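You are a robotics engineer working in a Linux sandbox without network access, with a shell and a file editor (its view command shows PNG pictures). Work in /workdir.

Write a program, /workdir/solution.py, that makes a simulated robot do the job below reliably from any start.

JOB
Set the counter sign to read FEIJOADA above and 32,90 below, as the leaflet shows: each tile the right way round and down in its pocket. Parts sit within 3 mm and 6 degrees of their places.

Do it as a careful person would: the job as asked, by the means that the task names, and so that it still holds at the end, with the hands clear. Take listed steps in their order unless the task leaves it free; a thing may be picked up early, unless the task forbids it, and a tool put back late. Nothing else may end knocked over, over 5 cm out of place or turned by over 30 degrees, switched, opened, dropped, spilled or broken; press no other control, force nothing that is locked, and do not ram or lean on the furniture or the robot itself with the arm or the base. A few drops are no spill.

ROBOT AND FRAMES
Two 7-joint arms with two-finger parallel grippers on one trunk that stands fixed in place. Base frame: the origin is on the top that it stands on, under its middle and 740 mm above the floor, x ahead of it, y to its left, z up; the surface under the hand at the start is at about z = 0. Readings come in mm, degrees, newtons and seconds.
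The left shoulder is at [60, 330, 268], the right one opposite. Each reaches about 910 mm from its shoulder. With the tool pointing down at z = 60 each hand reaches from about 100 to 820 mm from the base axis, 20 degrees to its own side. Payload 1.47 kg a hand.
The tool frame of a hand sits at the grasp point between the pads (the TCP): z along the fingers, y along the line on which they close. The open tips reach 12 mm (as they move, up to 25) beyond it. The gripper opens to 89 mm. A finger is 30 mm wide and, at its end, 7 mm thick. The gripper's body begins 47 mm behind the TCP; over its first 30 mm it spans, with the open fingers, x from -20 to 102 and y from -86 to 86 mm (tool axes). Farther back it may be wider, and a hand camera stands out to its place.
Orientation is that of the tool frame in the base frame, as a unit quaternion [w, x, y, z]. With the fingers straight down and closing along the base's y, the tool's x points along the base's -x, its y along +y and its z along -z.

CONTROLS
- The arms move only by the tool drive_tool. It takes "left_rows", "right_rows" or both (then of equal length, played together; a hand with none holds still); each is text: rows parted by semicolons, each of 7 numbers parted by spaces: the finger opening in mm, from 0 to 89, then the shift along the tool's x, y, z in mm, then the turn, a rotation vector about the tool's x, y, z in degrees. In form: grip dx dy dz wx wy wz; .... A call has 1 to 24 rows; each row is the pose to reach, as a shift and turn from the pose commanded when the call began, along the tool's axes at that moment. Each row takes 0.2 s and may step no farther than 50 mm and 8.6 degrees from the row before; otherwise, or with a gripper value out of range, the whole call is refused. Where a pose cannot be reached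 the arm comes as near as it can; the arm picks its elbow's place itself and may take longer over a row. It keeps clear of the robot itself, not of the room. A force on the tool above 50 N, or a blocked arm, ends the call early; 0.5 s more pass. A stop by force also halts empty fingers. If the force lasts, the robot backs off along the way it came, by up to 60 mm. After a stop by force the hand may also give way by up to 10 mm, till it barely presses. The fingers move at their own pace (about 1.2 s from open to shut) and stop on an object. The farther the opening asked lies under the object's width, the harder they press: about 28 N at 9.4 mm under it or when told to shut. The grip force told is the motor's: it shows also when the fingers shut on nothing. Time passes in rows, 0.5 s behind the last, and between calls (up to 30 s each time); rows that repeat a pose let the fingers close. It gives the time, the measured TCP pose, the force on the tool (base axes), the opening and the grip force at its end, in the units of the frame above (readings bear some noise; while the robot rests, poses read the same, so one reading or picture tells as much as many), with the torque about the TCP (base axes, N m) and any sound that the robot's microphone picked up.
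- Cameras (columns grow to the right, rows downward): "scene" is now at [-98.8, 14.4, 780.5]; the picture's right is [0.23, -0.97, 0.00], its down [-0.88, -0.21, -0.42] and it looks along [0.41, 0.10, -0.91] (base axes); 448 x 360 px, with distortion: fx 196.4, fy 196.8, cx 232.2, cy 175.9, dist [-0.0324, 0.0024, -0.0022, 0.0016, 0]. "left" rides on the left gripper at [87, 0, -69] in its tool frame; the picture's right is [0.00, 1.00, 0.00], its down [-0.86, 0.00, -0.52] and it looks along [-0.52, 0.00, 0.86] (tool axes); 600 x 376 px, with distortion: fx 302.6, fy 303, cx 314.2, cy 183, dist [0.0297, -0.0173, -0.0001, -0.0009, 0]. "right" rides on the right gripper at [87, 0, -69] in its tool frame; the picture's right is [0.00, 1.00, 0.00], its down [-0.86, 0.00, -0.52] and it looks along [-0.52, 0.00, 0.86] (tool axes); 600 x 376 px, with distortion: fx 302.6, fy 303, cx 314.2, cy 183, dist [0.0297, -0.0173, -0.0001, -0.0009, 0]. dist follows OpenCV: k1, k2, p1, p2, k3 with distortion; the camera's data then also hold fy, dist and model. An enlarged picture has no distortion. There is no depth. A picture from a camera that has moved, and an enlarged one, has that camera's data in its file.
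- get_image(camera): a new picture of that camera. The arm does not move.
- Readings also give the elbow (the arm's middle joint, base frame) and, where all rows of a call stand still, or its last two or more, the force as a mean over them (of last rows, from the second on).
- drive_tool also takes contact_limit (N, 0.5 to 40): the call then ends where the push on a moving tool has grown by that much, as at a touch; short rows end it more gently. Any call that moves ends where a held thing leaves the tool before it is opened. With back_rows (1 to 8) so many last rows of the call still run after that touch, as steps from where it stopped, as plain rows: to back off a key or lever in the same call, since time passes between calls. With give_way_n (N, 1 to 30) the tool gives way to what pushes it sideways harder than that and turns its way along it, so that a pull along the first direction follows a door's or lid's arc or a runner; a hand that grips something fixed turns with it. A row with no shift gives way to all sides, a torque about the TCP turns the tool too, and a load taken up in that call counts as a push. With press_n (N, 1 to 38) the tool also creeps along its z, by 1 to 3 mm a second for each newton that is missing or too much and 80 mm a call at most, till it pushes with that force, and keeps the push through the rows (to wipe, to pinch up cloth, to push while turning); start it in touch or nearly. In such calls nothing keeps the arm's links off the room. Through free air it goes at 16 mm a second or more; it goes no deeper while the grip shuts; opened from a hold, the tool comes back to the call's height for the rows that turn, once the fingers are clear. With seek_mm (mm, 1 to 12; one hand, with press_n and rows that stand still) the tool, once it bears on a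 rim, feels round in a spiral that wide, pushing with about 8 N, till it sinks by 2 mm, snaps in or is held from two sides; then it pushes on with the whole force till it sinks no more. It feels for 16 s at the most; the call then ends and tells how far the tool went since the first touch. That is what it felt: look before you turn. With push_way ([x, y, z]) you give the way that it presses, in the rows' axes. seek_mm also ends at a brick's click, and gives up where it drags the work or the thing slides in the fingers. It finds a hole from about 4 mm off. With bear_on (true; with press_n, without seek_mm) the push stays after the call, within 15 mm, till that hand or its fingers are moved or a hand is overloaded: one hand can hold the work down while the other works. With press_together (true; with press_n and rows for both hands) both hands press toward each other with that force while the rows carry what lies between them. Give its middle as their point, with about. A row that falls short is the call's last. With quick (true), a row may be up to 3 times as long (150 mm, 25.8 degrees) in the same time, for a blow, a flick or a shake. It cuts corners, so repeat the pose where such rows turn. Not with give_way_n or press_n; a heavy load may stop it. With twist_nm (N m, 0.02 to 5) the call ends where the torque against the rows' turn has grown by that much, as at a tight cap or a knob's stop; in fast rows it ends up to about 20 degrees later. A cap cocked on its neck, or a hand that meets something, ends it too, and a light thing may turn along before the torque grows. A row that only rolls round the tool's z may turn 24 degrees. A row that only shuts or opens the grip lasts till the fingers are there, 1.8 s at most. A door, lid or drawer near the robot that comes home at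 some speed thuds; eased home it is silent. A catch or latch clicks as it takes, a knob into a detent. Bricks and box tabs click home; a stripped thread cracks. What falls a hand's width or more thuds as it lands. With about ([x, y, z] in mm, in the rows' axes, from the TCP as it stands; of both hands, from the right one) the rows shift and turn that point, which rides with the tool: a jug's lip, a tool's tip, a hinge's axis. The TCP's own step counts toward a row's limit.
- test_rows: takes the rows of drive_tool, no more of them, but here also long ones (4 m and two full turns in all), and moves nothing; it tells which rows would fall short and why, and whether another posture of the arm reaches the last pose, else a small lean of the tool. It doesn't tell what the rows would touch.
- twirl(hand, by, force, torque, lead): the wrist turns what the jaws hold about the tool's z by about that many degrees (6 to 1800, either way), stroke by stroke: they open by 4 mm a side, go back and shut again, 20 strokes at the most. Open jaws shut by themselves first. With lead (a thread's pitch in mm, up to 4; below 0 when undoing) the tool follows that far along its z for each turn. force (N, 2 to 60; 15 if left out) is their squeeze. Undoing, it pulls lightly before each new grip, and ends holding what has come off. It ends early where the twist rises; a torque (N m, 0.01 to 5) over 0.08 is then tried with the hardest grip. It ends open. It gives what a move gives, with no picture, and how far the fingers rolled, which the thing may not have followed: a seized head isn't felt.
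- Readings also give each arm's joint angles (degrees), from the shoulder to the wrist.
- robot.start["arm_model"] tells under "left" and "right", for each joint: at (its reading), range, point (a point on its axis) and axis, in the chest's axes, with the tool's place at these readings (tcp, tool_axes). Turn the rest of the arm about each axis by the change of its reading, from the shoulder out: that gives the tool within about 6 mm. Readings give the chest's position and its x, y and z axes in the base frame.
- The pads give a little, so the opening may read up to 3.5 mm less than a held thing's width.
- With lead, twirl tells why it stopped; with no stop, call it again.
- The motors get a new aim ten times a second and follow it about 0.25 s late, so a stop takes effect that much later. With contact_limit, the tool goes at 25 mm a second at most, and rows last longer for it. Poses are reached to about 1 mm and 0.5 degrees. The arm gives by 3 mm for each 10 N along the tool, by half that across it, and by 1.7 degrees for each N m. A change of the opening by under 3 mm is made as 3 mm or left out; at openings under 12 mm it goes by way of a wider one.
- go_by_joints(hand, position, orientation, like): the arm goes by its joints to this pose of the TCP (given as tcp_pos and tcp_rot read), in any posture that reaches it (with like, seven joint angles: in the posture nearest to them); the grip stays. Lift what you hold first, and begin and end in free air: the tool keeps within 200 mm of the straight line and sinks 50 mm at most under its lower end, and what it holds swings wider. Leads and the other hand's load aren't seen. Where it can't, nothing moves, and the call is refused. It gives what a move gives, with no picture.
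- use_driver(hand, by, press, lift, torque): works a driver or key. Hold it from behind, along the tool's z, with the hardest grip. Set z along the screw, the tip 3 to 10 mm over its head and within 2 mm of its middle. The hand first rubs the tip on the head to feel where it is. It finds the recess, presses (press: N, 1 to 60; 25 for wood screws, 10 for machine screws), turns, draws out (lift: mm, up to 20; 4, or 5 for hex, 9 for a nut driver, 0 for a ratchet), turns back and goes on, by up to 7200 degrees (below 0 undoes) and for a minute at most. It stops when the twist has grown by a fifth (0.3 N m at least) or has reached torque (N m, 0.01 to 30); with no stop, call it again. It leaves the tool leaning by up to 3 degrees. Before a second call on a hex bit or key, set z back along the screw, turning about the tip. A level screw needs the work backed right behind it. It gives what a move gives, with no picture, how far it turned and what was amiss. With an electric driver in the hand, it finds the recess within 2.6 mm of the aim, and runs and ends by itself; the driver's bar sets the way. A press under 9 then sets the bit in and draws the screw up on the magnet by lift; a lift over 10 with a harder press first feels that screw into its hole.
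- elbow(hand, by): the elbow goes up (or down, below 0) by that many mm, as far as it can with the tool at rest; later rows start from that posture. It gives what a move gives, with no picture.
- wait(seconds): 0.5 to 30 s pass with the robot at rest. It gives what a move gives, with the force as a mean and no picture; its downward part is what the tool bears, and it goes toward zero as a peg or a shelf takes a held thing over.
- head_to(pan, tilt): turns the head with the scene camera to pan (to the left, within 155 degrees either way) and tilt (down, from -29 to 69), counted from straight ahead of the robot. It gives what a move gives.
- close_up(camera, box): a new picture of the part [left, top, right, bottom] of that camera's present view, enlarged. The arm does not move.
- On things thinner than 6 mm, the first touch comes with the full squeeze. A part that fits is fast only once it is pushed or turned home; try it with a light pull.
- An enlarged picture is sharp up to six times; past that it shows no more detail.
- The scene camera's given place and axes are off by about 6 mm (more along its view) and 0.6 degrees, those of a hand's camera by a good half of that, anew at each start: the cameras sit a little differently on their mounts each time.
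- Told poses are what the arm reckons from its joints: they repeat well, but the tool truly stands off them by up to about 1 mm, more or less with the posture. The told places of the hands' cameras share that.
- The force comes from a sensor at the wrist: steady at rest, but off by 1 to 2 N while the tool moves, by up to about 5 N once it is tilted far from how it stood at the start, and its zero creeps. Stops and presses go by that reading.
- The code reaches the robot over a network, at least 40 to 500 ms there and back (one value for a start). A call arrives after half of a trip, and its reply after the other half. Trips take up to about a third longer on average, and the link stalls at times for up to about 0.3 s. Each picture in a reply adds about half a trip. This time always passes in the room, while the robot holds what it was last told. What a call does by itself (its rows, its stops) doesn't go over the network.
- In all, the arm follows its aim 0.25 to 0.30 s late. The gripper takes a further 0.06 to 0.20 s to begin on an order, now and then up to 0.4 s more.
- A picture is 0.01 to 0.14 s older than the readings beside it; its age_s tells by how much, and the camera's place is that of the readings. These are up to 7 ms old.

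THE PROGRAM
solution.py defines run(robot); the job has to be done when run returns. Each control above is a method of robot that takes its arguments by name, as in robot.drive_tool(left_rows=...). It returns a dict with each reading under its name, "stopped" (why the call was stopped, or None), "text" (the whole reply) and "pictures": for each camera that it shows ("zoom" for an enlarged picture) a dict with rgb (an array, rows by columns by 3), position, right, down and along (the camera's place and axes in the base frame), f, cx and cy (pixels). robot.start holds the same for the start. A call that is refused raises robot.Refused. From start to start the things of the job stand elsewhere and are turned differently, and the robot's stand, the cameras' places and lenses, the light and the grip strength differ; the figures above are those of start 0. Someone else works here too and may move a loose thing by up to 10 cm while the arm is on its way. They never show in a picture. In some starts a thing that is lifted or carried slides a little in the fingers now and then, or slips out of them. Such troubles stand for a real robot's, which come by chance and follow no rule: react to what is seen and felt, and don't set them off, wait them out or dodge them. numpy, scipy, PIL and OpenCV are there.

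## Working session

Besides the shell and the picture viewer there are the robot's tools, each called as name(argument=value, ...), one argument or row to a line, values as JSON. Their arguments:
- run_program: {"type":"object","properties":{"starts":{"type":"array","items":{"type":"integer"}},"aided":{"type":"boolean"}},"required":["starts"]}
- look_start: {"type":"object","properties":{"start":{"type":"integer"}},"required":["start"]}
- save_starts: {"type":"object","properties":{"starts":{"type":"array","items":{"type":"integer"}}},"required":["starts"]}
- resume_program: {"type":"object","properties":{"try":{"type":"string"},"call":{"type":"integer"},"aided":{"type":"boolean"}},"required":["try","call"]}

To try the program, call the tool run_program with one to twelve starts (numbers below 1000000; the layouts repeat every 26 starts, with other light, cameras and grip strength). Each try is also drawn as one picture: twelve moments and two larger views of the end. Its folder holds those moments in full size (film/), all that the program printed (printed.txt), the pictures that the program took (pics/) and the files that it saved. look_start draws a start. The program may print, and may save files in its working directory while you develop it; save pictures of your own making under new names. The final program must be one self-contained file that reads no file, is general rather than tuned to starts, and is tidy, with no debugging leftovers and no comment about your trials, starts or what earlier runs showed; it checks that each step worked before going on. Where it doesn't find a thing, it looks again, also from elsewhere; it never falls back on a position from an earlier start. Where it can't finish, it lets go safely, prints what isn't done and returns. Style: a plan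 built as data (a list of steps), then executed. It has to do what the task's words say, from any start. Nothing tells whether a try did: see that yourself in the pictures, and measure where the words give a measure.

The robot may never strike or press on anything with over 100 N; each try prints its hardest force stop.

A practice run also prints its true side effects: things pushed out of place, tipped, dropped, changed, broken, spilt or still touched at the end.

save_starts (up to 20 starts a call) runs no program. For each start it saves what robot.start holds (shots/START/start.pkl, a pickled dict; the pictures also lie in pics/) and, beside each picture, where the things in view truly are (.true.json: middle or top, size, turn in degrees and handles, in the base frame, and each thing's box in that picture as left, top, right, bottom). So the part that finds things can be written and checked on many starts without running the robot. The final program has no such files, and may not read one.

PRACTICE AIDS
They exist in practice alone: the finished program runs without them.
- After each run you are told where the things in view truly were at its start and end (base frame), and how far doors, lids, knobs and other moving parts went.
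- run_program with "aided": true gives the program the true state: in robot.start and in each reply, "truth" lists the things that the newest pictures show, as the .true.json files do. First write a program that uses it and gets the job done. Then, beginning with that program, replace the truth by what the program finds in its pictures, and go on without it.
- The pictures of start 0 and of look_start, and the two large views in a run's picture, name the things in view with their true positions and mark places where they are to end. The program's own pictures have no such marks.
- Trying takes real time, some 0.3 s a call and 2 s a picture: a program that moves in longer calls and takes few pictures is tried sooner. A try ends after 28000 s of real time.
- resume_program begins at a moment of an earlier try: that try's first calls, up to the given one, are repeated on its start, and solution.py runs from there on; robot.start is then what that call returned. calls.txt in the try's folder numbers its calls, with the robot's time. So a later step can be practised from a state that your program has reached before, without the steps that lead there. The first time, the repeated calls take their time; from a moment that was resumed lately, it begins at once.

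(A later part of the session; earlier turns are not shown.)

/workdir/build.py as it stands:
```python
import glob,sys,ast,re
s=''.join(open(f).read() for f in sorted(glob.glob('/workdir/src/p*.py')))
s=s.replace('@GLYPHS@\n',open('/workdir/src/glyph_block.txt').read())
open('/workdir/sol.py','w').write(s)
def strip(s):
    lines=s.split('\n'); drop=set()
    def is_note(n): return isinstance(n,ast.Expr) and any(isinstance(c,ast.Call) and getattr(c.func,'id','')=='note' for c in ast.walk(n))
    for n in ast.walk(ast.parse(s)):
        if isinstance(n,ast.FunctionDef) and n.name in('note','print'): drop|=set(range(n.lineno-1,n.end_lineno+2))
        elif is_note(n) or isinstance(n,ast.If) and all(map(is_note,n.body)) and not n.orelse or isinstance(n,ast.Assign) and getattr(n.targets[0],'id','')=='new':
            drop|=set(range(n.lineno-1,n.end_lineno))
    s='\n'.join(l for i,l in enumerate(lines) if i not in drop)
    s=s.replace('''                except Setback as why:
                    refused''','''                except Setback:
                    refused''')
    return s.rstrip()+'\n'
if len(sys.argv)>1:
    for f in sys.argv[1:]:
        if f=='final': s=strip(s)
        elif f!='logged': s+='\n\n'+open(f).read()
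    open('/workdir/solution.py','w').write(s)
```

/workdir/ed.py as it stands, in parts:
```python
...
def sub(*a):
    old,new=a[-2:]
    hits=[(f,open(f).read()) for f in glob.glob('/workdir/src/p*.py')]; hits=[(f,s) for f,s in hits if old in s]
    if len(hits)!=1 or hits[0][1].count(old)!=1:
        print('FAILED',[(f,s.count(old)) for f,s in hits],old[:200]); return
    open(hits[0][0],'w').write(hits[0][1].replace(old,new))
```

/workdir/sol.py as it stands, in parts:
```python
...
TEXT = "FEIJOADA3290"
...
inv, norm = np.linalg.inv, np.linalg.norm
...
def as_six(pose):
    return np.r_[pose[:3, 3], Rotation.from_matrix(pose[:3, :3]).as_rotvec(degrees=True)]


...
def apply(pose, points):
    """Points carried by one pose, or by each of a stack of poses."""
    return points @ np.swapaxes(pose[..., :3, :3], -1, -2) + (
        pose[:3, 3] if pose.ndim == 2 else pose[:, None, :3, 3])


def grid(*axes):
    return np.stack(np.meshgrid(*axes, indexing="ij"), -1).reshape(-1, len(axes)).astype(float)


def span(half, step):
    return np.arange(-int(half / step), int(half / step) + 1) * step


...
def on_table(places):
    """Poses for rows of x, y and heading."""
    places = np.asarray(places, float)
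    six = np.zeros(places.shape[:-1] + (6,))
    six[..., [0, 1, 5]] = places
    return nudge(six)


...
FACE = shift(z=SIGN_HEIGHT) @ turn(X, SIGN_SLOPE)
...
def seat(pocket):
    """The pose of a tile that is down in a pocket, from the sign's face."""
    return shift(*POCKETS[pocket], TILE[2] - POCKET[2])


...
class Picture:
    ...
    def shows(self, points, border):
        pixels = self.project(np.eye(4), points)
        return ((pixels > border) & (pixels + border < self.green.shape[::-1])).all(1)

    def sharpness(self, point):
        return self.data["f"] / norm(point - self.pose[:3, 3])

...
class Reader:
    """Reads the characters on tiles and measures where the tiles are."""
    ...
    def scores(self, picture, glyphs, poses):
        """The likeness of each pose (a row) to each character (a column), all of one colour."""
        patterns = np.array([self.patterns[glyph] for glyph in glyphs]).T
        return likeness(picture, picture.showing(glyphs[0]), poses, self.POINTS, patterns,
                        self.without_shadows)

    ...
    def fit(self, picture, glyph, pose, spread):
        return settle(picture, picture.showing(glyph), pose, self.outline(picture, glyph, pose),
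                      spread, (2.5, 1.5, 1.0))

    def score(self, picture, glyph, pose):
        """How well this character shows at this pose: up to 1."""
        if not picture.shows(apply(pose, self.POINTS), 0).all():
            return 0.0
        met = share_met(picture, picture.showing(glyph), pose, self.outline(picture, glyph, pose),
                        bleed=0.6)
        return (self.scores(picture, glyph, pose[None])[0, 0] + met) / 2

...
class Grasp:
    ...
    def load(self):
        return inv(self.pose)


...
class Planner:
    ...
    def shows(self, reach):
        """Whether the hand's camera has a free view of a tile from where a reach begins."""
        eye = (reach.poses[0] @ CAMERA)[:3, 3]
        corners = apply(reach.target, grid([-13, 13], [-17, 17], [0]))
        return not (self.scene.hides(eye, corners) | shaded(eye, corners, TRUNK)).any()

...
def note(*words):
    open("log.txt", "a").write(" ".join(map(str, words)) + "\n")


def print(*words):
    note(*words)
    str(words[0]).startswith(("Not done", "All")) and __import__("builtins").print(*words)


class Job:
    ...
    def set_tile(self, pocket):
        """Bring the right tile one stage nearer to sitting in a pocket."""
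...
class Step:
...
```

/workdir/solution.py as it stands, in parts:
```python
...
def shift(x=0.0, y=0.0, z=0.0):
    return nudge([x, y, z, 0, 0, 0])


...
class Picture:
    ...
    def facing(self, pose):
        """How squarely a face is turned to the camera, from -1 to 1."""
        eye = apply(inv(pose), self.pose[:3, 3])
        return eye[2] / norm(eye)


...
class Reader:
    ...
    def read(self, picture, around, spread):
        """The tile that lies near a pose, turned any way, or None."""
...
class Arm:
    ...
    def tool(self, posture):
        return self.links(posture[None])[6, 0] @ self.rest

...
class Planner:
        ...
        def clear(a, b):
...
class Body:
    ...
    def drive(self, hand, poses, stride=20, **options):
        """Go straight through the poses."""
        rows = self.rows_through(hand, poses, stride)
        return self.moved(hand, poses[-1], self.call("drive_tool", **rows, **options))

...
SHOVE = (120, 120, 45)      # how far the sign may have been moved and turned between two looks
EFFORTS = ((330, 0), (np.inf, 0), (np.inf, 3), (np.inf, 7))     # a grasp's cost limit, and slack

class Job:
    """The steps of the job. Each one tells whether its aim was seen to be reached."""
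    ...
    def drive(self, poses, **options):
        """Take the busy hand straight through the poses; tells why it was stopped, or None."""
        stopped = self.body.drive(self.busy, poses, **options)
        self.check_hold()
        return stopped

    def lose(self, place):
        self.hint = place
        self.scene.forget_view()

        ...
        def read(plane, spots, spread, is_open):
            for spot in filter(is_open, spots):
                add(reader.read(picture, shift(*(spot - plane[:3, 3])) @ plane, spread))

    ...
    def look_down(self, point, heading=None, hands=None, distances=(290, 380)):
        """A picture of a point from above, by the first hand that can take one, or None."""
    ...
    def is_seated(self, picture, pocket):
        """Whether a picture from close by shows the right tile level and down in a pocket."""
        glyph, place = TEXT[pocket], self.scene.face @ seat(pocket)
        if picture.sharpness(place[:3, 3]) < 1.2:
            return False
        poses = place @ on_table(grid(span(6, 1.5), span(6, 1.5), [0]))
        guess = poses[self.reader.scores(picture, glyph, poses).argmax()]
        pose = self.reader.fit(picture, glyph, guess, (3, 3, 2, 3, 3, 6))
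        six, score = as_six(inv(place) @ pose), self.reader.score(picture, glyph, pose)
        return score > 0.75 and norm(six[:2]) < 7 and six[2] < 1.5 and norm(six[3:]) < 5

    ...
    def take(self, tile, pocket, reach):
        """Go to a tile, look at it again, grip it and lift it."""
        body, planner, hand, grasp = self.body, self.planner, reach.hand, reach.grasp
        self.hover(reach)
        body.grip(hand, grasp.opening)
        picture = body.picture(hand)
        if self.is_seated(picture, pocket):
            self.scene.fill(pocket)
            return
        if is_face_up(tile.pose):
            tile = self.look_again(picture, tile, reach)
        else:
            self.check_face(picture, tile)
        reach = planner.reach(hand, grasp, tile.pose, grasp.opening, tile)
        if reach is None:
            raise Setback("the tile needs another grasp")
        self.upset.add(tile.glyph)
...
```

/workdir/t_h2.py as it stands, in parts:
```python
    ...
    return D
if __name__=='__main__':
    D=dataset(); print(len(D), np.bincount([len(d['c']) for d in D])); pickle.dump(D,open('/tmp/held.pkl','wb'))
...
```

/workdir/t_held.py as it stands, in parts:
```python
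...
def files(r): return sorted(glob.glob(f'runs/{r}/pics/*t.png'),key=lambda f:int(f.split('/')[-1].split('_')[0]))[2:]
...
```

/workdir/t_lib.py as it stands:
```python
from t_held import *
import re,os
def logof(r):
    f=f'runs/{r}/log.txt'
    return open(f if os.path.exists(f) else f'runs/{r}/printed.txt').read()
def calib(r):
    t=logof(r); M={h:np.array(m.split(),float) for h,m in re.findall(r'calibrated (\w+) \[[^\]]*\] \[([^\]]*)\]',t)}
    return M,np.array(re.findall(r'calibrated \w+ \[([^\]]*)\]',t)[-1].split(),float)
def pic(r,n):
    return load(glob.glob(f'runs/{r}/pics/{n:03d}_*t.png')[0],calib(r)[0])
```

```bash
cd /workdir && nproc && cat > t_obl.py <<'E'
from t_lib import *
from builtins import print
import sol, pickle
from multiprocessing import Pool
sol.note=lambda *a:None
rd=Reader()
def work(r):
    M,sign=calib(r); face=on_table(sign)@FACE; out=[]
    for f in files(r):
        p=load(f,M)
        for k in range(12):
            g,place=TEXT[k],face@seat(k)
            if p.sharpness(place[:3,3])<1.2 or not p.shows(place[None,:3,3],10): continue
            poses=place@on_table(grid(span(6,1.5),span(6,1.5),[0])); s=rd.scores(p,g,poses)
            if s.max()<.5: continue
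            pose=rd.fit(p,g,poses[s.argmax()],(3,3,2,3,3,6)); sc=rd.score(p,g,pose)
            if sc>.75: out.append((r,f.split('/')[-1],k,apply(inv(place),p.pose[:3,3]),as_six(inv(place)@pose),sc))
    return out
if __name__=='__main__':
    R=[d.split('/')[1] for d in sorted(glob.glob('runs/03[34]_*'))]
    with Pool(6) as pool: rows=sum(pool.map(work,R),[])
    pickle.dump(rows,open('obl.pkl','wb'))
    eye=np.array([r[3] for r in rows]); six=np.array([r[4] for r in rows])
    ang=np.degrees(np.arccos(eye[:,2]/norm(eye,axis=1))); tilt=norm(six[:,3:],axis=1)
    for a,b in ((0,4),(4,8),(8,11),(11,14),(14,17),(17,20),(20,25),(25,35),(35,45),(45,90)):
        m=(ang>=a)&(ang<b)
        if m.any(): print(a,b,m.sum(),'tilt pct50,90,99,max',np.percentile(tilt[m],[50,90,99,100]).round(1),'>4:',(tilt[m]>4).sum(),'>5:',(tilt[m]>5).sum())
E
time OMP_NUM_THREADS=1 OPENBLAS_NUM_THREADS=1 python3 t_obl.py
```

```text
2
0 4 46 tilt pct50,90,99,max [0.9 2.3 4.  4.3] >4: 1 >5: 0
4 8 50 tilt pct50,90,99,max [1.5 3.7 5.3 5.3] >4: 4 >5: 3
8 11 59 tilt pct50,90,99,max [1.4 2.6 4.3 4.7] >4: 1 >5: 0
11 14 66 tilt pct50,90,99,max [1.4 3.  3.8 4.1] >4: 1 >5: 0
14 17 265 tilt pct50,90,99,max [1.1 2.1 3.5 9.3] >4: 2 >5: 2
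17 20 129 tilt pct50,90,99,max [1.2 2.4 4.7 8.3] >4: 3 >5: 1
20 25 159 tilt pct50,90,99,max [1.1 2.2 4.2 6.6] >4: 2 >5: 1
25 35 623 tilt pct50,90,99,max [0.8 1.8 5.  9. ] >4: 8 >5: 7
35 45 408 tilt pct50,90,99,max [ 0.9  2.1 21.8 23.8] >4: 11 >5: 10
45 90 170 tilt pct50,90,99,max [ 1.   2.6 14.8 15.3] >4: 13 >5: 12
real	0m32.863s
user	1m1.959s
sys	0m1.859s
```

```bash
cd /workdir && python3 - <<'E'
import pickle,numpy as np
np.set_printoptions(precision=1,suppress=True,linewidth=160)
rows=pickle.load(open('obl.pkl','rb'))
for r in rows:
    e=r[3]; a=np.degrees(np.arccos(e[2]/np.linalg.norm(e))); t=np.linalg.norm(r[4][3:])
    if t>4 and np.linalg.norm(r[4][:2])<7: print(r[0],r[1],"FEIJOADA3290"[r[2]],round(a),e.round(),r[4],round(r[5],2))
E
python3 - <<'E'
import re,glob,numpy as np
H=[]
for f in sorted(glob.glob('/workdir/runs/02[56]*/log.txt')+glob.glob('/workdir/runs/03[34]*/log.txt')):
    for l in open(f):
        m=re.match(r'\s+down \[.*\] \[.*\] ([\d.\-]+)',l)
        if m: H.append(float(m[1]))
print(np.histogram(H,np.arange(-2,8.1,.5)))
E
```

```text
033_start64 113_right.png I 47 [-168.   -1.  154.] [ 1.2 -5.3 -0.8  0.1  8.6 -0.1] 0.84
033_start65 144_right.png I 46 [-165.    4.  159.] [ 2.7  6.4 -1.4  0.3 14.7  0. ] 0.87
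033_start65 197_left.png I 28 [ 83.  -0. 155.] [-1.9  1.1 -3.1 -0.4 -5.2  0.9] 1.0
033_start65 474_left.png I 9 [-12. -25. 177.] [-0.5 -0.1 -3.2 -0.  -4.7  0.1] 0.99
033_start66 085_left.png I 46 [-170.    4.  166.] [ 3.  -4.1 -1.  -0.1 13.1 -0.3] 0.88
033_start67 102_right.png I 46 [-164.    1.  160.] [ 2.8 -5.5 -1.3 -0.8 14.9 -0.8] 0.85
033_start67 349_right.png I 31 [-65. -71. 160.] [ 2.2  2.  -2.7 -0.3  5.5 -0.7] 1.0
033_start67 357_right.png I 31 [-65. -72. 159.] [ 1.9  1.9 -2.8 -0.1  6.2 -0.8] 1.0
033_start68 207_left.png I 17 [ 55.  -5. 183.] [ 0.2 -0.6 -3.4  0.3 -9.3  0.1] 1.0
033_start68 256_left.png I 36 [134.  -4. 183.] [ -1.7  -0.5  -2.4  -0.1 -23.8   1.4] 0.81
033_start71 123_right.png E 4 [-12.   5. 196.] [ 0.6 -0.7 -2.1 -3.3 -2.8  0.1] 0.98
033_start72 303_left.png I 4 [ 13.  -1. 191.] [-0.4  1.7 -3.5 -0.   4.1  0. ] 0.99
033_start72 490_left.png I 30 [ 84. -69. 189.] [-3.6  0.7 -2.7 -0.1 -9.  -0.2] 1.0
033_start72 497_left.png I 30 [ 84. -69. 189.] [-3.3  0.6 -2.2 -0.7 -5.5  0.6] 1.0
033_start72 586_left.png J 8 [ 11. -22. 179.] [-1.8  0.1 -1.7  2.6  4.5  0. ] 0.99
033_start72 586_left.png O 11 [-29. -22. 179.] [-1.6  0.5 -2.6  0.7 -4.   0.3] 0.78
033_start73 070_left.png I 46 [-165.   -2.  158.] [ 2.7 -6.3 -0.9 -0.2  9.  -0.1] 0.84
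033_start75 283_left.png I 17 [-49.   4. 163.] [ 2.4  1.9 -4.5 -0.1  7.4  0. ] 1.0
033_start75 290_left.png I 17 [-50.   4. 163.] [ 2.2  1.9 -4.1 -0.2  8.3 -0. ] 1.0
033_start75 465_left.png I 34 [  18. -125.  187.] [ 0.2  3.7 -4.1 -0.1  7.4  0.1] 0.85
033_start75 479_left.png I 46 [151. -75. 164.] [ 0.1  1.2 -2.1 -2.9 -8.2  3. ] 0.84
033_start75 543_left.png I 26 [-72.  55. 186.] [ 1.7  1.2 -2.4  0.3  5.2  0.2] 1.0
034_start76 096_right.png I 46 [-164.    2.  159.] [ 1.9 -4.2 -1.1 -0.  14.  -0.6] 0.84
034_start76 207_left.png I 45 [163.   0. 162.] [-2.3 -1.5 -1.7 -0.2 -6.2  0.4] 0.99
034_start76 466_left.png I 38 [105. -72. 162.] [-1.8 -0.2 -1.8 -2.1 -3.9  1.3] 1.0
034_start76 478_left.png I 38 [103. -73. 163.] [-2.4 -0.1 -2.4 -1.6 -8.3  0.8] 1.0
034_start76 491_left.png I 45 [144. -71. 162.] [-3.   0.1 -2.3 -2.  -6.8  2.2] 0.85
034_start76 567_left.png I 7 [ -7. -23. 184.] [ 0.3  0.8 -3.8 -0.5 -5.2 -0.4] 0.99
034_start78 545_left.png I 18 [ 19. -63. 199.] [-1.9  1.5 -3.7 -1.4  3.8  0.1] 0.99
034_start78 563_left.png I 18 [ 19. -63. 200.] [-1.7  1.5 -3.8 -0.6  4.9  0.4] 0.99
034_start79 093_right.png I 36 [-130.    3.  179.] [ -0.2  -4.6   4.6   0.1 -11.4  -0.1] 0.81
034_start80 102_right.png I 46 [-172.    2.  165.] [ 2.7 -5.  -1.1 -0.3 12.6  0. ] 0.78
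034_start83 401_right.png D 25 [-56. -72. 197.] [ 1.8  3.3 -2.  -6.3 -0.2 -1.8] 0.77
034_start84 421_left.png I 25 [-71.  48. 184.] [ 1.5  1.1 -2.7  1.   4.3  0.4] 1.0
034_start84 425_left.png I 8 [-11. -23. 183.] [ 0.4  2.3 -3.6 -0.3 -5.2  0.1] 0.99
034_start85 079_left.png I 46 [-167.    0.  158.] [ 2.4  6.1 -1.   0.2  9.5  0.4] 0.84
034_start85 373_right.png I 22 [  6. -73. 183.] [ 1.2  1.4 -2.7 -0.6  4.7  0.2] 0.99
034_start86 076_right.png I 46 [-165.    2.  161.] [ 2.7 -4.8 -1.4 -0.3 15.3 -0.8] 0.87
034_start86 177_left.png I 38 [126.  -0. 164.] [-0.2  0.6  0.3 -0.1  5.9  0.5] 0.89
034_start86 235_left.png I 45 [165.  -1. 164.] [-1.7  0.5 -1.1 -0.8  3.7  1.6] 0.9
034_start87 092_right.png I 45 [-166.   -1.  163.] [ 2.5 -6.3 -1.  -0.3  9.5 -0.2] 0.83
(array([   0,    0,   29,  197,  120,    7,    4,    1,    9,   16,   35,
         66,  118,   91,  671, 1044,  138,    1,    0,    2]), array([-2. , -1.5, -1. , -0.5,  0. ,  0.5,  1. ,  1.5,  2. ,  2.5,  3. ,
        3.5,  4. ,  4.5,  5. ,  5.5,  6. ,  6.5,  7. ,  7.5,  8. ]))
```

```bash
cd /workdir && cat dev6.py; echo; echo -----; grep -n "TRUE" dev*.py | head; echo; grep -h -B3 -A2 -E "down .*\] (1\.[0-9]|0\.[6-9]|2\.0)$" runs/02[56]*/log.txt runs/03[34]*/log.txt | grep -E "held|down|seated|--" | cut -c1-100
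```

```text
def run(robot):
    import pickle
    job = None
    start = dict(robot.start)
    if "arm_model" not in start or "left" not in start.get("pictures", {}) or "right" not in start["pictures"]:
        old = pickle.load(open("/workdir/shots/53/start.pkl", "rb"))
        for k in ("arm_model",): start.setdefault(k, old[k])
        lens = old
        class R:
            Refused = robot.Refused
            def __getattr__(s, n): return getattr(robot, n)
        r = R(); r.__dict__["start"] = old
        job = Job(r); job.body.call("wait", seconds=0.5)
    else:
        job = Job(robot)
    body = job.body
    note("post", body.posture("left"), body.posture("right"), body.pose("left")[:3].round(2).tolist(), body.gap("left"))
    job.scene.face = on_table([306, 250, -90]) @ FACE; job.scene.leaflet = on_table([566, 132, -90]); job.scene.wall = 780
    job.scene.forget_view()
    for p in ([300, -145, 18], [457, -174, 18]):
        pic = job.look_down(np.array(p, float))
        note("look", bool(pic), job.busy, body.posture("left"), body.posture("right"))

-----
dev5.py:35:        note("   TRUE", self.want, truth_of(self, self.want))

   down [0. 0.] [-0.8 -0.4] 3.4
   down [ 0.  -0.8] [ 0.9 -0.6] 5.4
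   down [-1.5  0. ] [-1.3 -0.3] 3.3
   down [-1.8 -1. ] [-1.6 -0.3] 0.6
   seated D [-1.3 -0.6 -2.1  0.  -0.1  0. ] 0.99
--
   down [0. 0.] [0.1 1.2] 2.7
   down [0.  0.8] [-0.2 -0.2] 3.3
   down [0.8 0.5] [0.6 0.5] 2.0
   down [0.8 0.5] [0.7 0.9] 2.2
   down [1.2 0.5] [1.1 0.4] -0.6
--
   held A [ 1.49 -0.04  0.76 -0.37  2.76  0.68] [0.87 0.89] -0.97
   down [0. 0.] [-0.2  0.9] 1.3
   seated A [-0.  -0.8 -1.4  1.  10.5  0.7] 0.99
--
   down [-0.5  0. ] [-1.   0.3] 2.7
   down [-1.  -0.2] [-1.  0.] 2.1
   down [-0.2  0.8] [-0.3  0.6] 3.1
   down [-1.5 -0.5] [-1.6  0.1] 2.0
   down [-1.8  0.8] [-1.7  0.3] 1.7
   seated A [-0.9 -0.1 -3.2  0.2  0.7 -0.2] 0.99
--
   held 9 [ 1.55  0.05 -1.96 -0.02  2.88  0.03] [0.97 0.96] -0.97
   down [0. 0.] [1.7 0.3] 1.1
   seated 9 [ 1.7 -0.4 -1.8  0.5  0.6  1.9] 0.97
--
   held A [ 1.07  0.22 -1.66 -0.03  1.23 -0.02] [0.94 0.96] 0.97
   down [0. 0.] [0. 0.] 1.3
   seated A [-1.3 -0.2 -1.6 -0.2 -0.   0.2] 0.99
--
   held A [-0.47 -0.04 -2.34 -0.04 -1.17  0.07] [0.94 0.95] -0.97
   down [0. 0.] [-0.2  0.2] 1.0
   seated A [ 1.2 -0.4 -4.  -0.3 -2.2  0.3] 0.99
--
   down [0. 0.] [-0.2  0.2] 3.6
   down [0.8 0. ] [0.4 0.2] 4.1
   down [-0.8 -0.5] [-0.  0.] 0.8
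   seated 0 [-0.7 -0.5 -1.7 -0.   0.8 -0. ] 1.0
--
   down [0. 0.] [-0.6  0.4] 2.8
   down [-0.5  0. ] [0.1 0.2] 3.6
   down [0. 1.] [-0.6  0.4] 2.7
   down [-1.2 -0.2] [-0.7  0. ] 0.6
   seated A [-0.7 -0.1 -4.7 -0.8  2.2 -0.4] 0.98
--
   held J [-1.25 -0.15 -2.18 -0.03  0.29  0.09] [0.96 0.95] -0.87
   down [0. 0.] [ 0.2 -0.1] 0.6
   seated J [-0.2 -0.3 -1.9  0.1 -0.7  0.3] 0.99
--
   held 3 [ 0.02 -0.46 -0.41 -0.01 -0.14  0.02] [0.98 0.98] -0.97
   down [0. 0.] [-0.   0.3] 2.0
   down [0.  0.2] [-0.3  0.6] 2.1
   down [-0.8  0. ] [-0.2 -0.2] 2.0
   seated 3 [-0.1 -0.2 -1.7  0.1  0.3 -0.1] 1.0
--
   held I [-0.71  0.01 -0.92 -0.05 -0.15  0.05] [0.94 0.95] -1.0
   down [0. 0.] [ 0.5 -0.3] 0.6
   seated I [-0.6 -0.4 -1.5  0.1 -2.4  0.1] 1.0
--
   held J [-0.72 -0.28  0.41  0.09  0.2   0.07] [0.94 0.94] 1.0
   down [0. 0.] [-0.1  0.1] 0.6
   seated J [-0.1  0.4 -0.1  0.1  0.1  0. ] 0.99
```

```bash
cd /workdir && cat dev5.py; grep -n "def seat" -A4 src/*.py; grep -n "^CAMERA" -A3 src/*.py; grep -n "def fill" -A8 src/*.py; grep -n "def is_vacant" -A10 src/*.py; cat ed.py | head -20
```

```text
# practice: let each tile fall once on its way to the sign
import time as _t
_rng = np.random.default_rng(int(_t.time()))
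_hover, _find = Job.hover, Job.find
DROPS = {}
NAMES = dict(zip("3290", ("figure three", "figure two", "figure nine", "figure zero")))
def truth_of(job, glyph):
    name = NAMES.get(glyph, "letter " + glyph.lower())
    return [(t["centre"], t["yaw"], t["tilt"], t["size"]) for t in job.body.reading.get("truth", []) if t["name"].startswith(name + " ")]
def hover(self, reach):
    k = self.held and (self.held[0].glyph, sum(TEXT[j] == self.held[0].glyph for j in self.scene.seated))
    if self.held and reach.target[2, 3] > 30 and DROPS.get(k, 0) < PER_TILE:
        DROPS[k] = DROPS.get(k, 0) + 1
        hand, body = self.busy, self.body; arm = self.arms[hand]
        way = self.planner.way(hand, body.posture(hand), reach.posture, self.balls(hand), PARKED)
        if way:
            at = _rng.uniform(0.15, 1.2) * len(way); i = min(int(at), len(way) - 1); f = min(at - i, 1)
            for a, b in way[:i]: body.swing(hand, b, arm.tool(b))
            a, b = way[i]; q = a + f * (b - a); back = a + max(f - 0.25, 0) * (b - a)
            body.swing(hand, back, arm.tool(back)); self.check_hold()
            goal = arm.tool(q); six = as_six(inv(body.aims[hand]) @ goal)
            n = max(int(max(norm(six[:3]) / 48, norm(six[3:]) / 8.2)) + 1, 3)
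            rows = "; ".join(" ".join(f"{v:.2f}" for v in (body.orders[hand] if j < max(n - 4, 0) else 70, *(six * (j + 1) / n))) for j in range(n))
            body.orders[hand] = 70
            body.moved(hand, goal, body.call("drive_tool", **{hand + "_rows": rows}))
            body.grip(hand, 25)
            note("   DROP", k[0], goal[:3, 3].round(), "speed", round(norm(six[:3]) / n * 5), "tilt", round(np.degrees(np.arccos((goal @ self.held[1].load)[2, 2]))))
            self.check_hold()
    _hover(self, reach)
Job.hover = hover
_take_in = Job.take_in
def take_in(self, picture, wanted=None):
    found = _take_in(self, picture, wanted)
    if self.hint is not None and getattr(self, "want", None):
        note("   TRUE", self.want, truth_of(self, self.want))
        self.views += 1
        if self.views > 16 and not self.scene.tiles_with(self.want):
            self.hint = None
            raise Impasse("LOST")
    return found
Job.take_in = take_in
def find(self, glyph):
    self.want, self.views = glyph, 0
    try: return _find(self, glyph)
    finally: self.want = None
Job.find = find
PER_TILE = 2
src/p1_geom.py:72:def seat(pocket):
src/p1_geom.py-73-    """The pose of a tile that is down in a pocket, from the sign's face."""
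src/p1_geom.py-74-    return shift(*POCKETS[pocket], TILE[2] - POCKET[2])
src/p1_geom.py-75-
src/p1_geom.py-76-
--
src/p3_body.py:195:    def seats(self):
src/p3_body.py-196-        """Where the face of the tile in each pocket lies."""
src/p3_body.py-197-        return np.array([(self.face @ seat(k))[:3, 3] for k in range(len(POCKETS))])
src/p3_body.py-198-
src/p3_body.py-199-    def is_vacant(self, point):
src/p3_body.py:4:CAMERA = nudge([87.0, 0, -69.0, 0, 0, 0]) @ turn(Y, -31.2) @ turn(Z, 90)
src/p3_body.py-5-
src/p3_body.py-6-
src/p3_body.py-7-def tip_reach(opening):
src/p3_body.py:206:    def fill(self, pocket):
src/p3_body.py-207-        self.seated.add(pocket)
src/p3_body.py-208-        self.tiles = [tile for tile in self.tiles if self.is_vacant(tile.place)]
src/p3_body.py-209-
src/p3_body.py-210-    def on_view(self, eye, points):
src/p3_body.py-211-        """Whether each point is over the open table, and a camera has a free view of it."""
src/p3_body.py-212-        x, y, _ = points.T
src/p3_body.py-213-        return ((-90 < x) & (x < self.wall) & (abs(y - self.face[1, 3]) < 720)
src/p3_body.py-214-                & (self.fixtures()[1].distance(points) > -4) & ~self.hides(eye, points)
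src/p3_body.py:199:    def is_vacant(self, point):
src/p3_body.py-200-        """Whether a point is away from the tiles that are set."""
src/p3_body.py-201-        return (norm(self.seats[list(self.seated)] - point, axis=1) > 15).all()
src/p3_body.py-202-
src/p3_body.py-203-    def remove(self, tile):
src/p3_body.py-204-        self.tiles = [other for other in self.tiles if other is not tile]
src/p3_body.py-205-
src/p3_body.py-206-    def fill(self, pocket):
src/p3_body.py-207-        self.seated.add(pocket)
src/p3_body.py-208-        self.tiles = [tile for tile in self.tiles if self.is_vacant(tile.place)]
src/p3_body.py-209-
import glob
def sub(*a):
    old,new=a[-2:]
    hits=[(f,open(f).read()) for f in glob.glob('/workdir/src/p*.py')]; hits=[(f,s) for f,s in hits if old in s]
    if len(hits)!=1 or hits[0][1].count(old)!=1:
        print('FAILED',[(f,s.count(old)) for f,s in hits],old[:200]); return
    open(hits[0][0],'w').write(hits[0][1].replace(old,new))
```

```bash
cd /workdir && python3 - <<'E'
from ed import sub
sub('''EFFORTS = ((330, 0)''','''SQUARE_ON = 0.975           # a face that is turned more squarely to the camera hides its tilt
EFFORTS = ((330, 0)''')
sub('''        """Whether a picture from close by shows the right tile level and down in a pocket."""
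        glyph, place = TEXT[pocket], self.scene.face @ seat(pocket)
        if picture.sharpness(place[:3, 3]) < 1.2:
            return False
''','''        """Whether a slanted view from close by shows the right tile level and down in a pocket."""
        glyph, place = TEXT[pocket], self.scene.face @ seat(pocket)
        if picture.sharpness(place[:3, 3]) < 1.2 or picture.facing(place) > SQUARE_ON:
            return False
''')
sub('''        picture = body.picture(hand)
        if not self.is_seated(picture, pocket):
            self.lose(tool[:3, 3])
''','''        picture, place = body.picture(hand), scene.face @ seat(pocket)
        if picture.facing(place) > SQUARE_ON:
            picture = self.look_down(place[:3, 3], 90, distances=(190, 230)) or picture
        if not self.is_seated(picture, pocket):
            self.lose(tool[:3, 3])
''')
E
cat > dev7.py <<'E'
# practice: leave each tile on its pocket's rim once, and record views of it with the truth
import time as _t, pickle as _p
_rng = np.random.default_rng(int(_t.time()))
_lower, _insert, _is_seated = Job.lower, Job.insert, Job.is_seated
DONE, DATA = {}, []
def insert(self, pocket, reach):
    self.now = pocket
    return _insert(self, pocket, reach)
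def lower(self, tool, face):
    if DONE.get(self.now, 0) >= (3 if TEXT[self.now] == "I" else 1):
        return _lower(self, tool, face)
    DONE[self.now] = DONE.get(self.now, 0) + 1
    off = [(2.6, 0), (-2.6, 0), (2.6, 0), (-2.6, 0), (0, -2.8)][_rng.integers(5)]
    at = lambda *o: shift(*(face[:3, :3] @ o)) @ tool
    self.inspected.clear()
    self.drive([at(0, 0, 30), at(*off, 12)], stride=8, contact_limit=6)
    self.drive([at(*off, 6.5)], stride=2, contact_limit=5)
    note("   RIM", TEXT[self.now], off)
    return True
def is_seated(self, picture, pocket):
    ok = _is_seated(self, picture, pocket)
    place = self.scene.face @ seat(pocket)
    near = [t for t in self.body.reading.get("truth", []) if "tile" in t["name"] and norm(np.array(t["centre"]) - place[:3, 3]) < 22]
    if near:
        t = near[0]
        note("   VERDICT", TEXT[pocket], ok, "facing", round(picture.facing(place), 3), "true", t["centre"], t["yaw"], t["tilt"])
        DATA.append((pocket, {**picture.data, "rgb": np.uint8(picture.rgb)}, picture.camera, self.body.mounts[picture.camera], self.scene.face, t, ok))
        _p.dump(DATA[-1], open(f"seat{len(DATA):03d}.pkl", "wb"))
    return ok
Job.lower, Job.insert, Job.is_seated = lower, insert, is_seated
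E
python3 build.py dev7.py && python3 -c "import ast;ast.parse(open('solution.py').read())"
```

```text
(no output)
```

run_program(
  starts=[9,2,20],
  aided=true,
)

```text
start 9: the program ran to its end; ended at 1336 s after 692 calls; force stops 0; side effects: none; picture: runs/038_start9/film.png
truly, at the start (base frame, mm): letter f tile middle [423.0, -507.0, 9.0], turned 99.0 degrees; letter e tile middle [176.0, -332.0, 9.0], turned 93.0 degrees; letter i tile middle [557.0, 221.0, 9.0], turned 168.0 degrees; letter j tile middle [266.0, 125.0, 9.0], turned 62.0 degrees; letter o tile middle [314.0, -357.0, 9.0], turned -4.0 degrees; letter a tile middle [70.0, 116.0, 9.0], turned 148.0 degrees; letter d tile middle [254.0, -571.0, 9.0], turned 53.0 degrees; letter a tile middle [74.0, -485.0, 9.0], turned -114.0 degrees; figure three tile middle [109.0, 2.0, 9.0], turned -41.0 degrees; figure two tile middle [338.0, -476.0, 9.0], turned -150.0 degrees; figure nine tile middle [230.0, -405.0, 9.0], turned 24.0 degrees; figure zero tile middle [380.0, 289.0, 9.0], turned 5.0 degrees; sign leaflet middle [538.0, -193.0, 133.0], turned -106.0 degrees; counter sign middle [256.0, -100.0, 36.0], turned -90.0 degrees; letter r tile middle [370.0, 150.0, 9.0], turned -93.0 degrees; figure five tile middle [285.0, 230.0, 9.0], turned -83.0 degrees
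truly, at the end (base frame, mm): letter f tile middle [276.0, 40.0, 56.0], turned -90.0 degrees; letter e tile middle [276.0, 0.0, 56.0], turned -90.0 degrees; letter i tile middle [271.0, -40.0, 58.0], turned -90.0 degrees; letter j tile middle [276.0, -80.0, 56.0], turned -90.0 degrees; letter o tile middle [276.0, -120.0, 56.0], turned 90.0 degrees; letter a tile middle [276.0, -160.0, 56.0], turned -90.0 degrees; letter d tile middle [276.0, -200.0, 56.0], turned -90.0 degrees; letter a tile middle [277.0, -240.0, 57.0], turned -90.0 degrees; figure three tile middle [207.0, -60.0, 38.0], turned -90.0 degrees; figure two tile middle [207.0, -100.0, 38.0], turned -90.0 degrees; figure nine tile middle [207.0, -156.0, 38.0], turned -90.0 degrees; figure zero tile middle [207.0, -196.0, 38.0], turned -90.0 degrees
Not done: I not set.

start 2: the program ran to its end; ended at 993 s after 565 calls; force stops 0; side effects: none; picture: runs/038_start2/film.png
truly, at the start (base frame, mm): letter f tile middle [453.0, -297.0, 9.0], turned 148.0 degrees; letter e tile middle [120.0, -137.0, 9.0], turned 172.0 degrees; letter i tile middle [494.0, 454.0, 9.0], turned -139.0 degrees; letter j tile middle [310.0, 351.0, 9.0], turned -83.0 degrees; letter o tile middle [361.0, -138.0, 9.0], turned 84.0 degrees; letter d tile middle [256.0, -283.0, 9.0], turned 134.0 degrees; letter a tile middle [105.0, -244.0, 9.0], turned -60.0 degrees; figure three tile middle [176.0, 349.0, 9.0], turned -98.0 degrees; figure two tile middle [333.0, -208.0, 9.0], turned 9.0 degrees; figure nine tile middle [265.0, -198.0, 9.0], turned -78.0 degrees; figure zero tile middle [247.0, 582.0, 9.0], turned -124.0 degrees; counter sign middle [306.0, 100.0, 36.0], turned -90.0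 degrees; sign leaflet middle [590.0, 26.0, 133.0], turned -81.0 degrees; letter r tile middle [420.0, 350.0, 9.0], turned -93.0 degrees
truly, at the end (base frame, mm): letter f tile middle [326.0, 240.0, 56.0], turned -90.0 degrees; letter e tile middle [326.0, 200.0, 56.0], turned -90.0 degrees; letter i tile middle [321.0, 160.0, 58.0], turned -90.0 degrees; letter j tile middle [326.0, 120.0, 56.0], turned -90.0 degrees; letter o tile middle [326.0, 80.0, 56.0], turned 90.0 degrees; letter a tile middle [326.0, 40.0, 56.0], turned -90.0 degrees; letter d tile middle [326.0, -1.0, 56.0], turned -90.0 degrees; letter a tile middle [326.0, -40.0, 56.0], turned -90.0 degrees; figure three tile middle [257.0, 140.0, 38.0], turned -90.0 degrees; figure two tile middle [257.0, 100.0, 38.0], turned -90.0 degrees; figure nine tile middle [257.0, 44.0, 38.0], turned -90.0 degrees; figure zero tile middle [257.0, 4.0, 38.0], turned 90.0 degrees
All tiles are set.

start 20: the simulator could not run this start; take another
```

```bash
cd /workdir && for s in 9 2; do echo "=== $s"; grep -E "RIM|VERDICT|^set|^insp|seated I" runs/038_start$s/log.txt | awk '!/VERDICT/ || /VERDICT I/ || $NF!=15 || /False/' | grep -v "does not sit" | cut -c1-110 | awk '{$1=$1};1' | head -95; done
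```

```text
=== 9
RIM F (2.6, 0)
VERDICT F False facing 0.887 true [275.0, 39.0, 59.0] -94.0 19
VERDICT F False facing 0.884 true [275.0, 39.0, 59.0] -94.0 19
set the F: the tile does not lie well in the fingers
RIM E (-2.6, 0)
RIM I (0, -2.8)
seated I [ 1.1 -3.7 -1.5 -0.6 1.6 3. ] 1.0
VERDICT I True facing 0.962 true [271.0, -40.0, 58.0] -90.0 5
RIM J (2.6, 0)
VERDICT J False facing 0.873 true [275.0, -82.0, 59.0] -94.0 20
VERDICT J False facing 0.875 true [275.0, -82.0, 59.0] -94.0 20
RIM O (2.6, 0)
RIM A (-2.6, 0)
RIM D (-2.6, 0)
VERDICT D False facing 0.877 true [275.0, -199.0, 59.0] -87.0 19
VERDICT D False facing 0.874 true [275.0, -199.0, 59.0] -87.0 19
RIM A (-2.6, 0)
VERDICT A False facing 0.95 true [275.0, -238.0, 59.0] -87.0 20
VERDICT A False facing 0.878 true [275.0, -238.0, 59.0] -87.0 20
set the 3: the fingers did not get hold of the tile
RIM 3 (-2.6, 0)
VERDICT 3 False facing 0.776 true [206.0, -58.0, 41.0] -86.0 20
VERDICT 3 False facing 0.753 true [206.0, -58.0, 41.0] -86.0 20
set the 3: the tile needs another grasp
VERDICT 3 False facing 0.866 true [206.0, -58.0, 41.0] -86.0 20
RIM 2 (0, -2.8)
VERDICT 2 False facing 0.883 true [202.0, -100.0, 40.0] -90.0 5
VERDICT 2 True facing 0.943 true [202.0, -100.0, 40.0] -90.0 5
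RIM 9 (-2.6, 0)
VERDICT 9 False facing 0.948 true [206.0, -155.0, 41.0] -84.0 19
VERDICT 9 False facing 0.889 true [206.0, -155.0, 41.0] -84.0 19
RIM 0 (2.6, 0)
VERDICT 0 False facing 0.882 true [206.0, -198.0, 41.0] -93.0 19
VERDICT 0 False facing 0.997 true [206.0, -198.0, 41.0] -93.0 19
VERDICT F False facing 0.74 true [276.0, 40.0, 56.0] -90.0 15
VERDICT E False facing 0.835 true [276.0, 0.0, 56.0] -90.0 15
seated I [-6. -6. 0. -0. 0. 0.] 0.0
VERDICT I False facing 0.923 true [271.0, -40.0, 58.0] -90.0 5
VERDICT J False facing 0.981 true [276.0, -80.0, 56.0] -90.0 15
VERDICT O False facing 0.983 true [276.0, -120.0, 56.0] 90.0 15
VERDICT A False facing 0.748 true [277.0, -240.0, 57.0] -90.0 15
VERDICT 3 False facing 0.926 true [207.0, -60.0, 38.0] -90.0 15
VERDICT 2 False facing 0.955 true [202.0, -100.0, 40.0] -90.0 5
seated I [ 0.2 -3.6 2.5 -4.6 -0.5 2.3] 0.99
VERDICT I False facing 0.894 true [271.0, -40.0, 58.0] -90.0 5
VERDICT A False facing 0.543 true [277.0, -240.0, 57.0] -90.0 15
VERDICT 3 False facing 0.755 true [207.0, -60.0, 38.0] -90.0 15
VERDICT 2 False facing 0.702 true [202.0, -100.0, 40.0] -90.0 5
VERDICT 2 False facing 0.756 true [202.0, -100.0, 40.0] -90.0 5
seated I [ 0.2 -3.8 2.3 -3.9 -0.1 1.2] 0.98
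VERDICT I False facing 0.945 true [271.0, -40.0, 58.0] -90.0 5
VERDICT A False facing 0.602 true [277.0, -240.0, 57.0] -90.0 15
VERDICT 2 False facing 0.84 true [202.0, -100.0, 40.0] -90.0 5
seated I [-0.3 -3.6 2.5 -4. 0.1 -0.7] 0.98
VERDICT I False facing 0.959 true [271.0, -40.0, 58.0] -90.0 5
VERDICT A False facing 0.726 true [277.0, -240.0, 57.0] -90.0 15
VERDICT 2 False facing 0.776 true [202.0, -100.0, 40.0] -90.0 5
VERDICT 2 False facing 0.944 true [202.0, -100.0, 40.0] -90.0 5
VERDICT 2 False facing 0.959 true [202.0, -100.0, 40.0] -90.0 5
seated I [-1.8 -3.6 -1.5 -1.1 0.9 -3.5] 0.99
VERDICT I True facing 0.94 true [271.0, -40.0, 58.0] -90.0 5
VERDICT 2 False facing 0.81 true [202.0, -100.0, 40.0] -90.0 5
set the 2: the tile needs another grasp
VERDICT 2 False facing 0.88 true [202.0, -100.0, 40.0] -90.0 5
VERDICT F False facing 0.74 true [276.0, 40.0, 56.0] -90.0 15
VERDICT E False facing 0.835 true [276.0, 0.0, 56.0] -90.0 15
seated I [-6. -6. -0. -0. 0. -0.] 0.0
VERDICT I False facing 0.923 true [271.0, -40.0, 58.0] -90.0 5
VERDICT J False facing 0.98 true [276.0, -80.0, 56.0] -90.0 15
VERDICT O False facing 0.982 true [276.0, -120.0, 56.0] 90.0 15
VERDICT A False facing 0.746 true [277.0, -240.0, 57.0] -90.0 15
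VERDICT 3 False facing 0.928 true [207.0, -60.0, 38.0] -90.0 15
VERDICT 2 False facing 0.956 true [207.0, -100.0, 38.0] -90.0 15
seated I [ 0. -3.8 2.9 -5.1 -0.4 1.8] 0.99
VERDICT I False facing 0.894 true [271.0, -40.0, 58.0] -90.0 5
VERDICT A False facing 0.543 true [277.0, -240.0, 57.0] -90.0 15
VERDICT 3 False facing 0.755 true [207.0, -60.0, 38.0] -90.0 15
VERDICT 2 False facing 0.701 true [207.0, -100.0, 38.0] -90.0 15
VERDICT 2 False facing 0.754 true [207.0, -100.0, 38.0] -90.0 15
seated I [ 0.2 -4.1 2.1 -4.6 -0.1 0.8] 0.99
VERDICT I False facing 0.944 true [271.0, -40.0, 58.0] -90.0 5
VERDICT A False facing 0.601 true [277.0, -240.0, 57.0] -90.0 15
seated I [-0.5 -4.3 2.4 -4. 0.1 -1.2] 0.98
VERDICT I False facing 0.958 true [271.0, -40.0, 58.0] -90.0 5
VERDICT A False facing 0.726 true [277.0, -240.0, 57.0] -90.0 15
seated I [-1.3 -4. 1.4 -1.6 1.1 -4. ] 0.99
VERDICT I True facing 0.888 true [271.0, -40.0, 58.0] -90.0 5
seated I [-0.1 -4.1 1.9 -3.6 -0.1 0.9] 0.99
VERDICT I False facing 0.943 true [271.0, -40.0, 58.0] -90.0 5
seated I [-0.7 -3.9 2.3 -3.8 0.1 -0.9] 0.98
VERDICT I False facing 0.958 true [271.0, -40.0, 58.0] -90.0 5
=== 2
RIM F (2.6, 0)
RIM E (-2.6, 0)
RIM I (0, -2.8)
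seated I [-1.6 -3.4 0.2 -1.8 -0.7 -4.1] 0.99
VERDICT I True facing 0.89 true [321.0, 160.0, 58.0] -90.0 5
RIM J (2.6, 0)
VERDICT J False facing 0.879 true [326.0, 118.0, 59.0] -93.0 20
VERDICT J False facing 0.88 true [326.0, 118.0, 59.0] -93.0 20
RIM O (2.6, 0)
RIM A (-2.6, 0)
VERDICT A False facing 0.753 true [325.0, 43.0, 59.0] -87.0 20
VERDICT A False facing 0.879 true [325.0, 43.0, 59.0] -87.0 20
RIM D (-2.6, 0)
RIM A (-2.6, 0)
VERDICT A False facing 0.952 true [326.0, -39.0, 59.0] -86.0 19
VERDICT A False facing 0.889 true [326.0, -39.0, 59.0] -86.0 19
set the 3: the tile needs another grasp
RIM 3 (-2.6, 0)
VERDICT 3 False facing 0.654 true [256.0, 142.0, 41.0] -87.0 20
VERDICT 3 False facing 0.891 true [256.0, 142.0, 41.0] -87.0 20
RIM 2 (0, -2.8)
VERDICT 2 False facing 0.888 true [252.0, 100.0, 40.0] -90.0 5
VERDICT 2 False facing 0.897 true [252.0, 100.0, 40.0] -90.0 5
RIM 9 (-2.6, 0)
VERDICT 9 False facing 0.885 true [256.0, 46.0, 41.0] -86.0 20
VERDICT 9 False facing 0.883 true [256.0, 46.0, 41.0] -86.0 20
RIM 0 (2.6, 0)
VERDICT 0 False facing 0.885 true [256.0, 1.0, 41.0] 87.0 20
VERDICT 0 False facing 0.88 true [256.0, 1.0, 41.0] 87.0 20
VERDICT F False facing 0.653 true [326.0, 240.0, 56.0] -90.0 15
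VERDICT E False facing 0.729 true [326.0, 200.0, 56.0] -90.0 15
seated I [-6. -6. 0. -0. -0. -0.] 0.0
VERDICT I False facing 0.813 true [321.0, 160.0, 58.0] -90.0 5
VERDICT J False facing 0.896 true [326.0, 120.0, 56.0] -90.0 15
VERDICT A False facing 0.991 true [326.0, 40.0, 56.0] -90.0 15
VERDICT A False facing 0.916 true [326.0, -40.0, 56.0] -90.0 15
VERDICT 3 False facing 0.837 true [257.0, 140.0, 38.0] -90.0 15
VERDICT 2 False facing 0.909 true [257.0, 100.0, 38.0] -90.0 15
seated I [ 0.8 -4.1 1.3 -4. 1. 2.4] 0.99
VERDICT I True facing 0.9 true [321.0, 160.0, 58.0] -90.0 5
VERDICT A False facing 0.67 true [326.0, 40.0, 56.0] -90.0 15
VERDICT A False facing 0.543 true [326.0, -40.0, 56.0] -90.0 15
VERDICT 3 False facing 0.762 true [257.0, 140.0, 38.0] -90.0 15
VERDICT 2 False facing 0.707 true [257.0, 100.0, 38.0] -90.0 15
VERDICT 3 False facing 0.787 true [257.0, 140.0, 38.0] -90.0 15
```

```bash
cd /workdir && cat > dev8.py <<'E'
# practice: cock a few tiles again and again, and record views of them with the truth
import time as _t, pickle as _p
_rng = np.random.default_rng(int(_t.time()))
_lower, _is_seated = Job.lower, Job.is_seated
N = [0]
def record(self, picture, pocket, kind):
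    place = self.scene.face @ seat(pocket)
    near = [t for t in self.body.reading.get("truth", []) if "tile" in t["name"] and norm(np.array(t["centre"]) - place[:3, 3]) < 22]
    if near:
        N[0] += 1
        _p.dump((pocket, {**picture.data, "rgb": np.uint8(picture.rgb)}, picture.camera, self.body.mounts[picture.camera], self.scene.face, near[0], kind), open(f"seat{N[0]:03d}.pkl", "wb"))
        note("   REC", TEXT[pocket], kind, near[0]["centre"], near[0]["yaw"], near[0]["tilt"])
def lower(self, tool, face):
    off = self.off
    if off is None:
        return _lower(self, tool, face)
    at = lambda *o: shift(*(face[:3, :3] @ o)) @ tool
    self.drive([at(0, 0, 30), at(*off, 12)], stride=8, contact_limit=6)
    self.drive([at(*off, -0.5 if _rng.random() < .5 else 6.5)], stride=2, contact_limit=_rng.choice([5, 14]))
    self.rimmed = True
    note("   RIM", off)
    return True
def is_seated(self, picture, pocket):
    if self.off is None:
        return _is_seated(self, picture, pocket)
    if self.rimmed: record(self, picture, pocket, "hover")
    return False
Job.lower, Job.is_seated = lower, is_seated
def cock(job, pocket, off):
    job.off, job.rimmed = off, False
    for _ in range(8):
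        try: job.set_tile(pocket)
        except Setback as why: note(why)
        if job.rimmed: break
    job.rimmed = False
    place = (job.scene.face @ seat(pocket))[:3, 3]
    for h, d in ((90, 0), (270, 0), (90, 60), (270, -60)):
        picture = job.look_down(place + (0, d, 0), h, distances=(190, 230))
        if picture: record(job, picture, pocket, f"look{h}")
    job.off = None
    return True
def make_plan(job):
    job.off = None
    plan = [Step("a", job.clear_view), Step("b", job.survey)] + [Step("c", job.calibrate, (h,)) for h in ("right", "left")]
    plan += [Step("set", job.set_tile, (k,), tries=10) for k in (0, 1, 3)]
    for k, offs in ((2, [(2, 0), (-2, 0), (0, -2.2), (0, 2.2), (1.6, 0.3), (-1.6, 0.3), (2.8, 0), (-2.8, 0)]), (4, [(2, 0), (0, -2)]), (11, [(-2, 0), (0, -2), (0, 2)]), (9, [(0, -2), (0, 2)])):
        plan += [Step("cock", cock, (job, k, off), tries=1) for off in offs] + [Step("set", job.set_tile, (k,), tries=10)]
    return plan + [Step("w", job.withdraw)]
E
python3 build.py dev8.py
```

```text
(no output)
```

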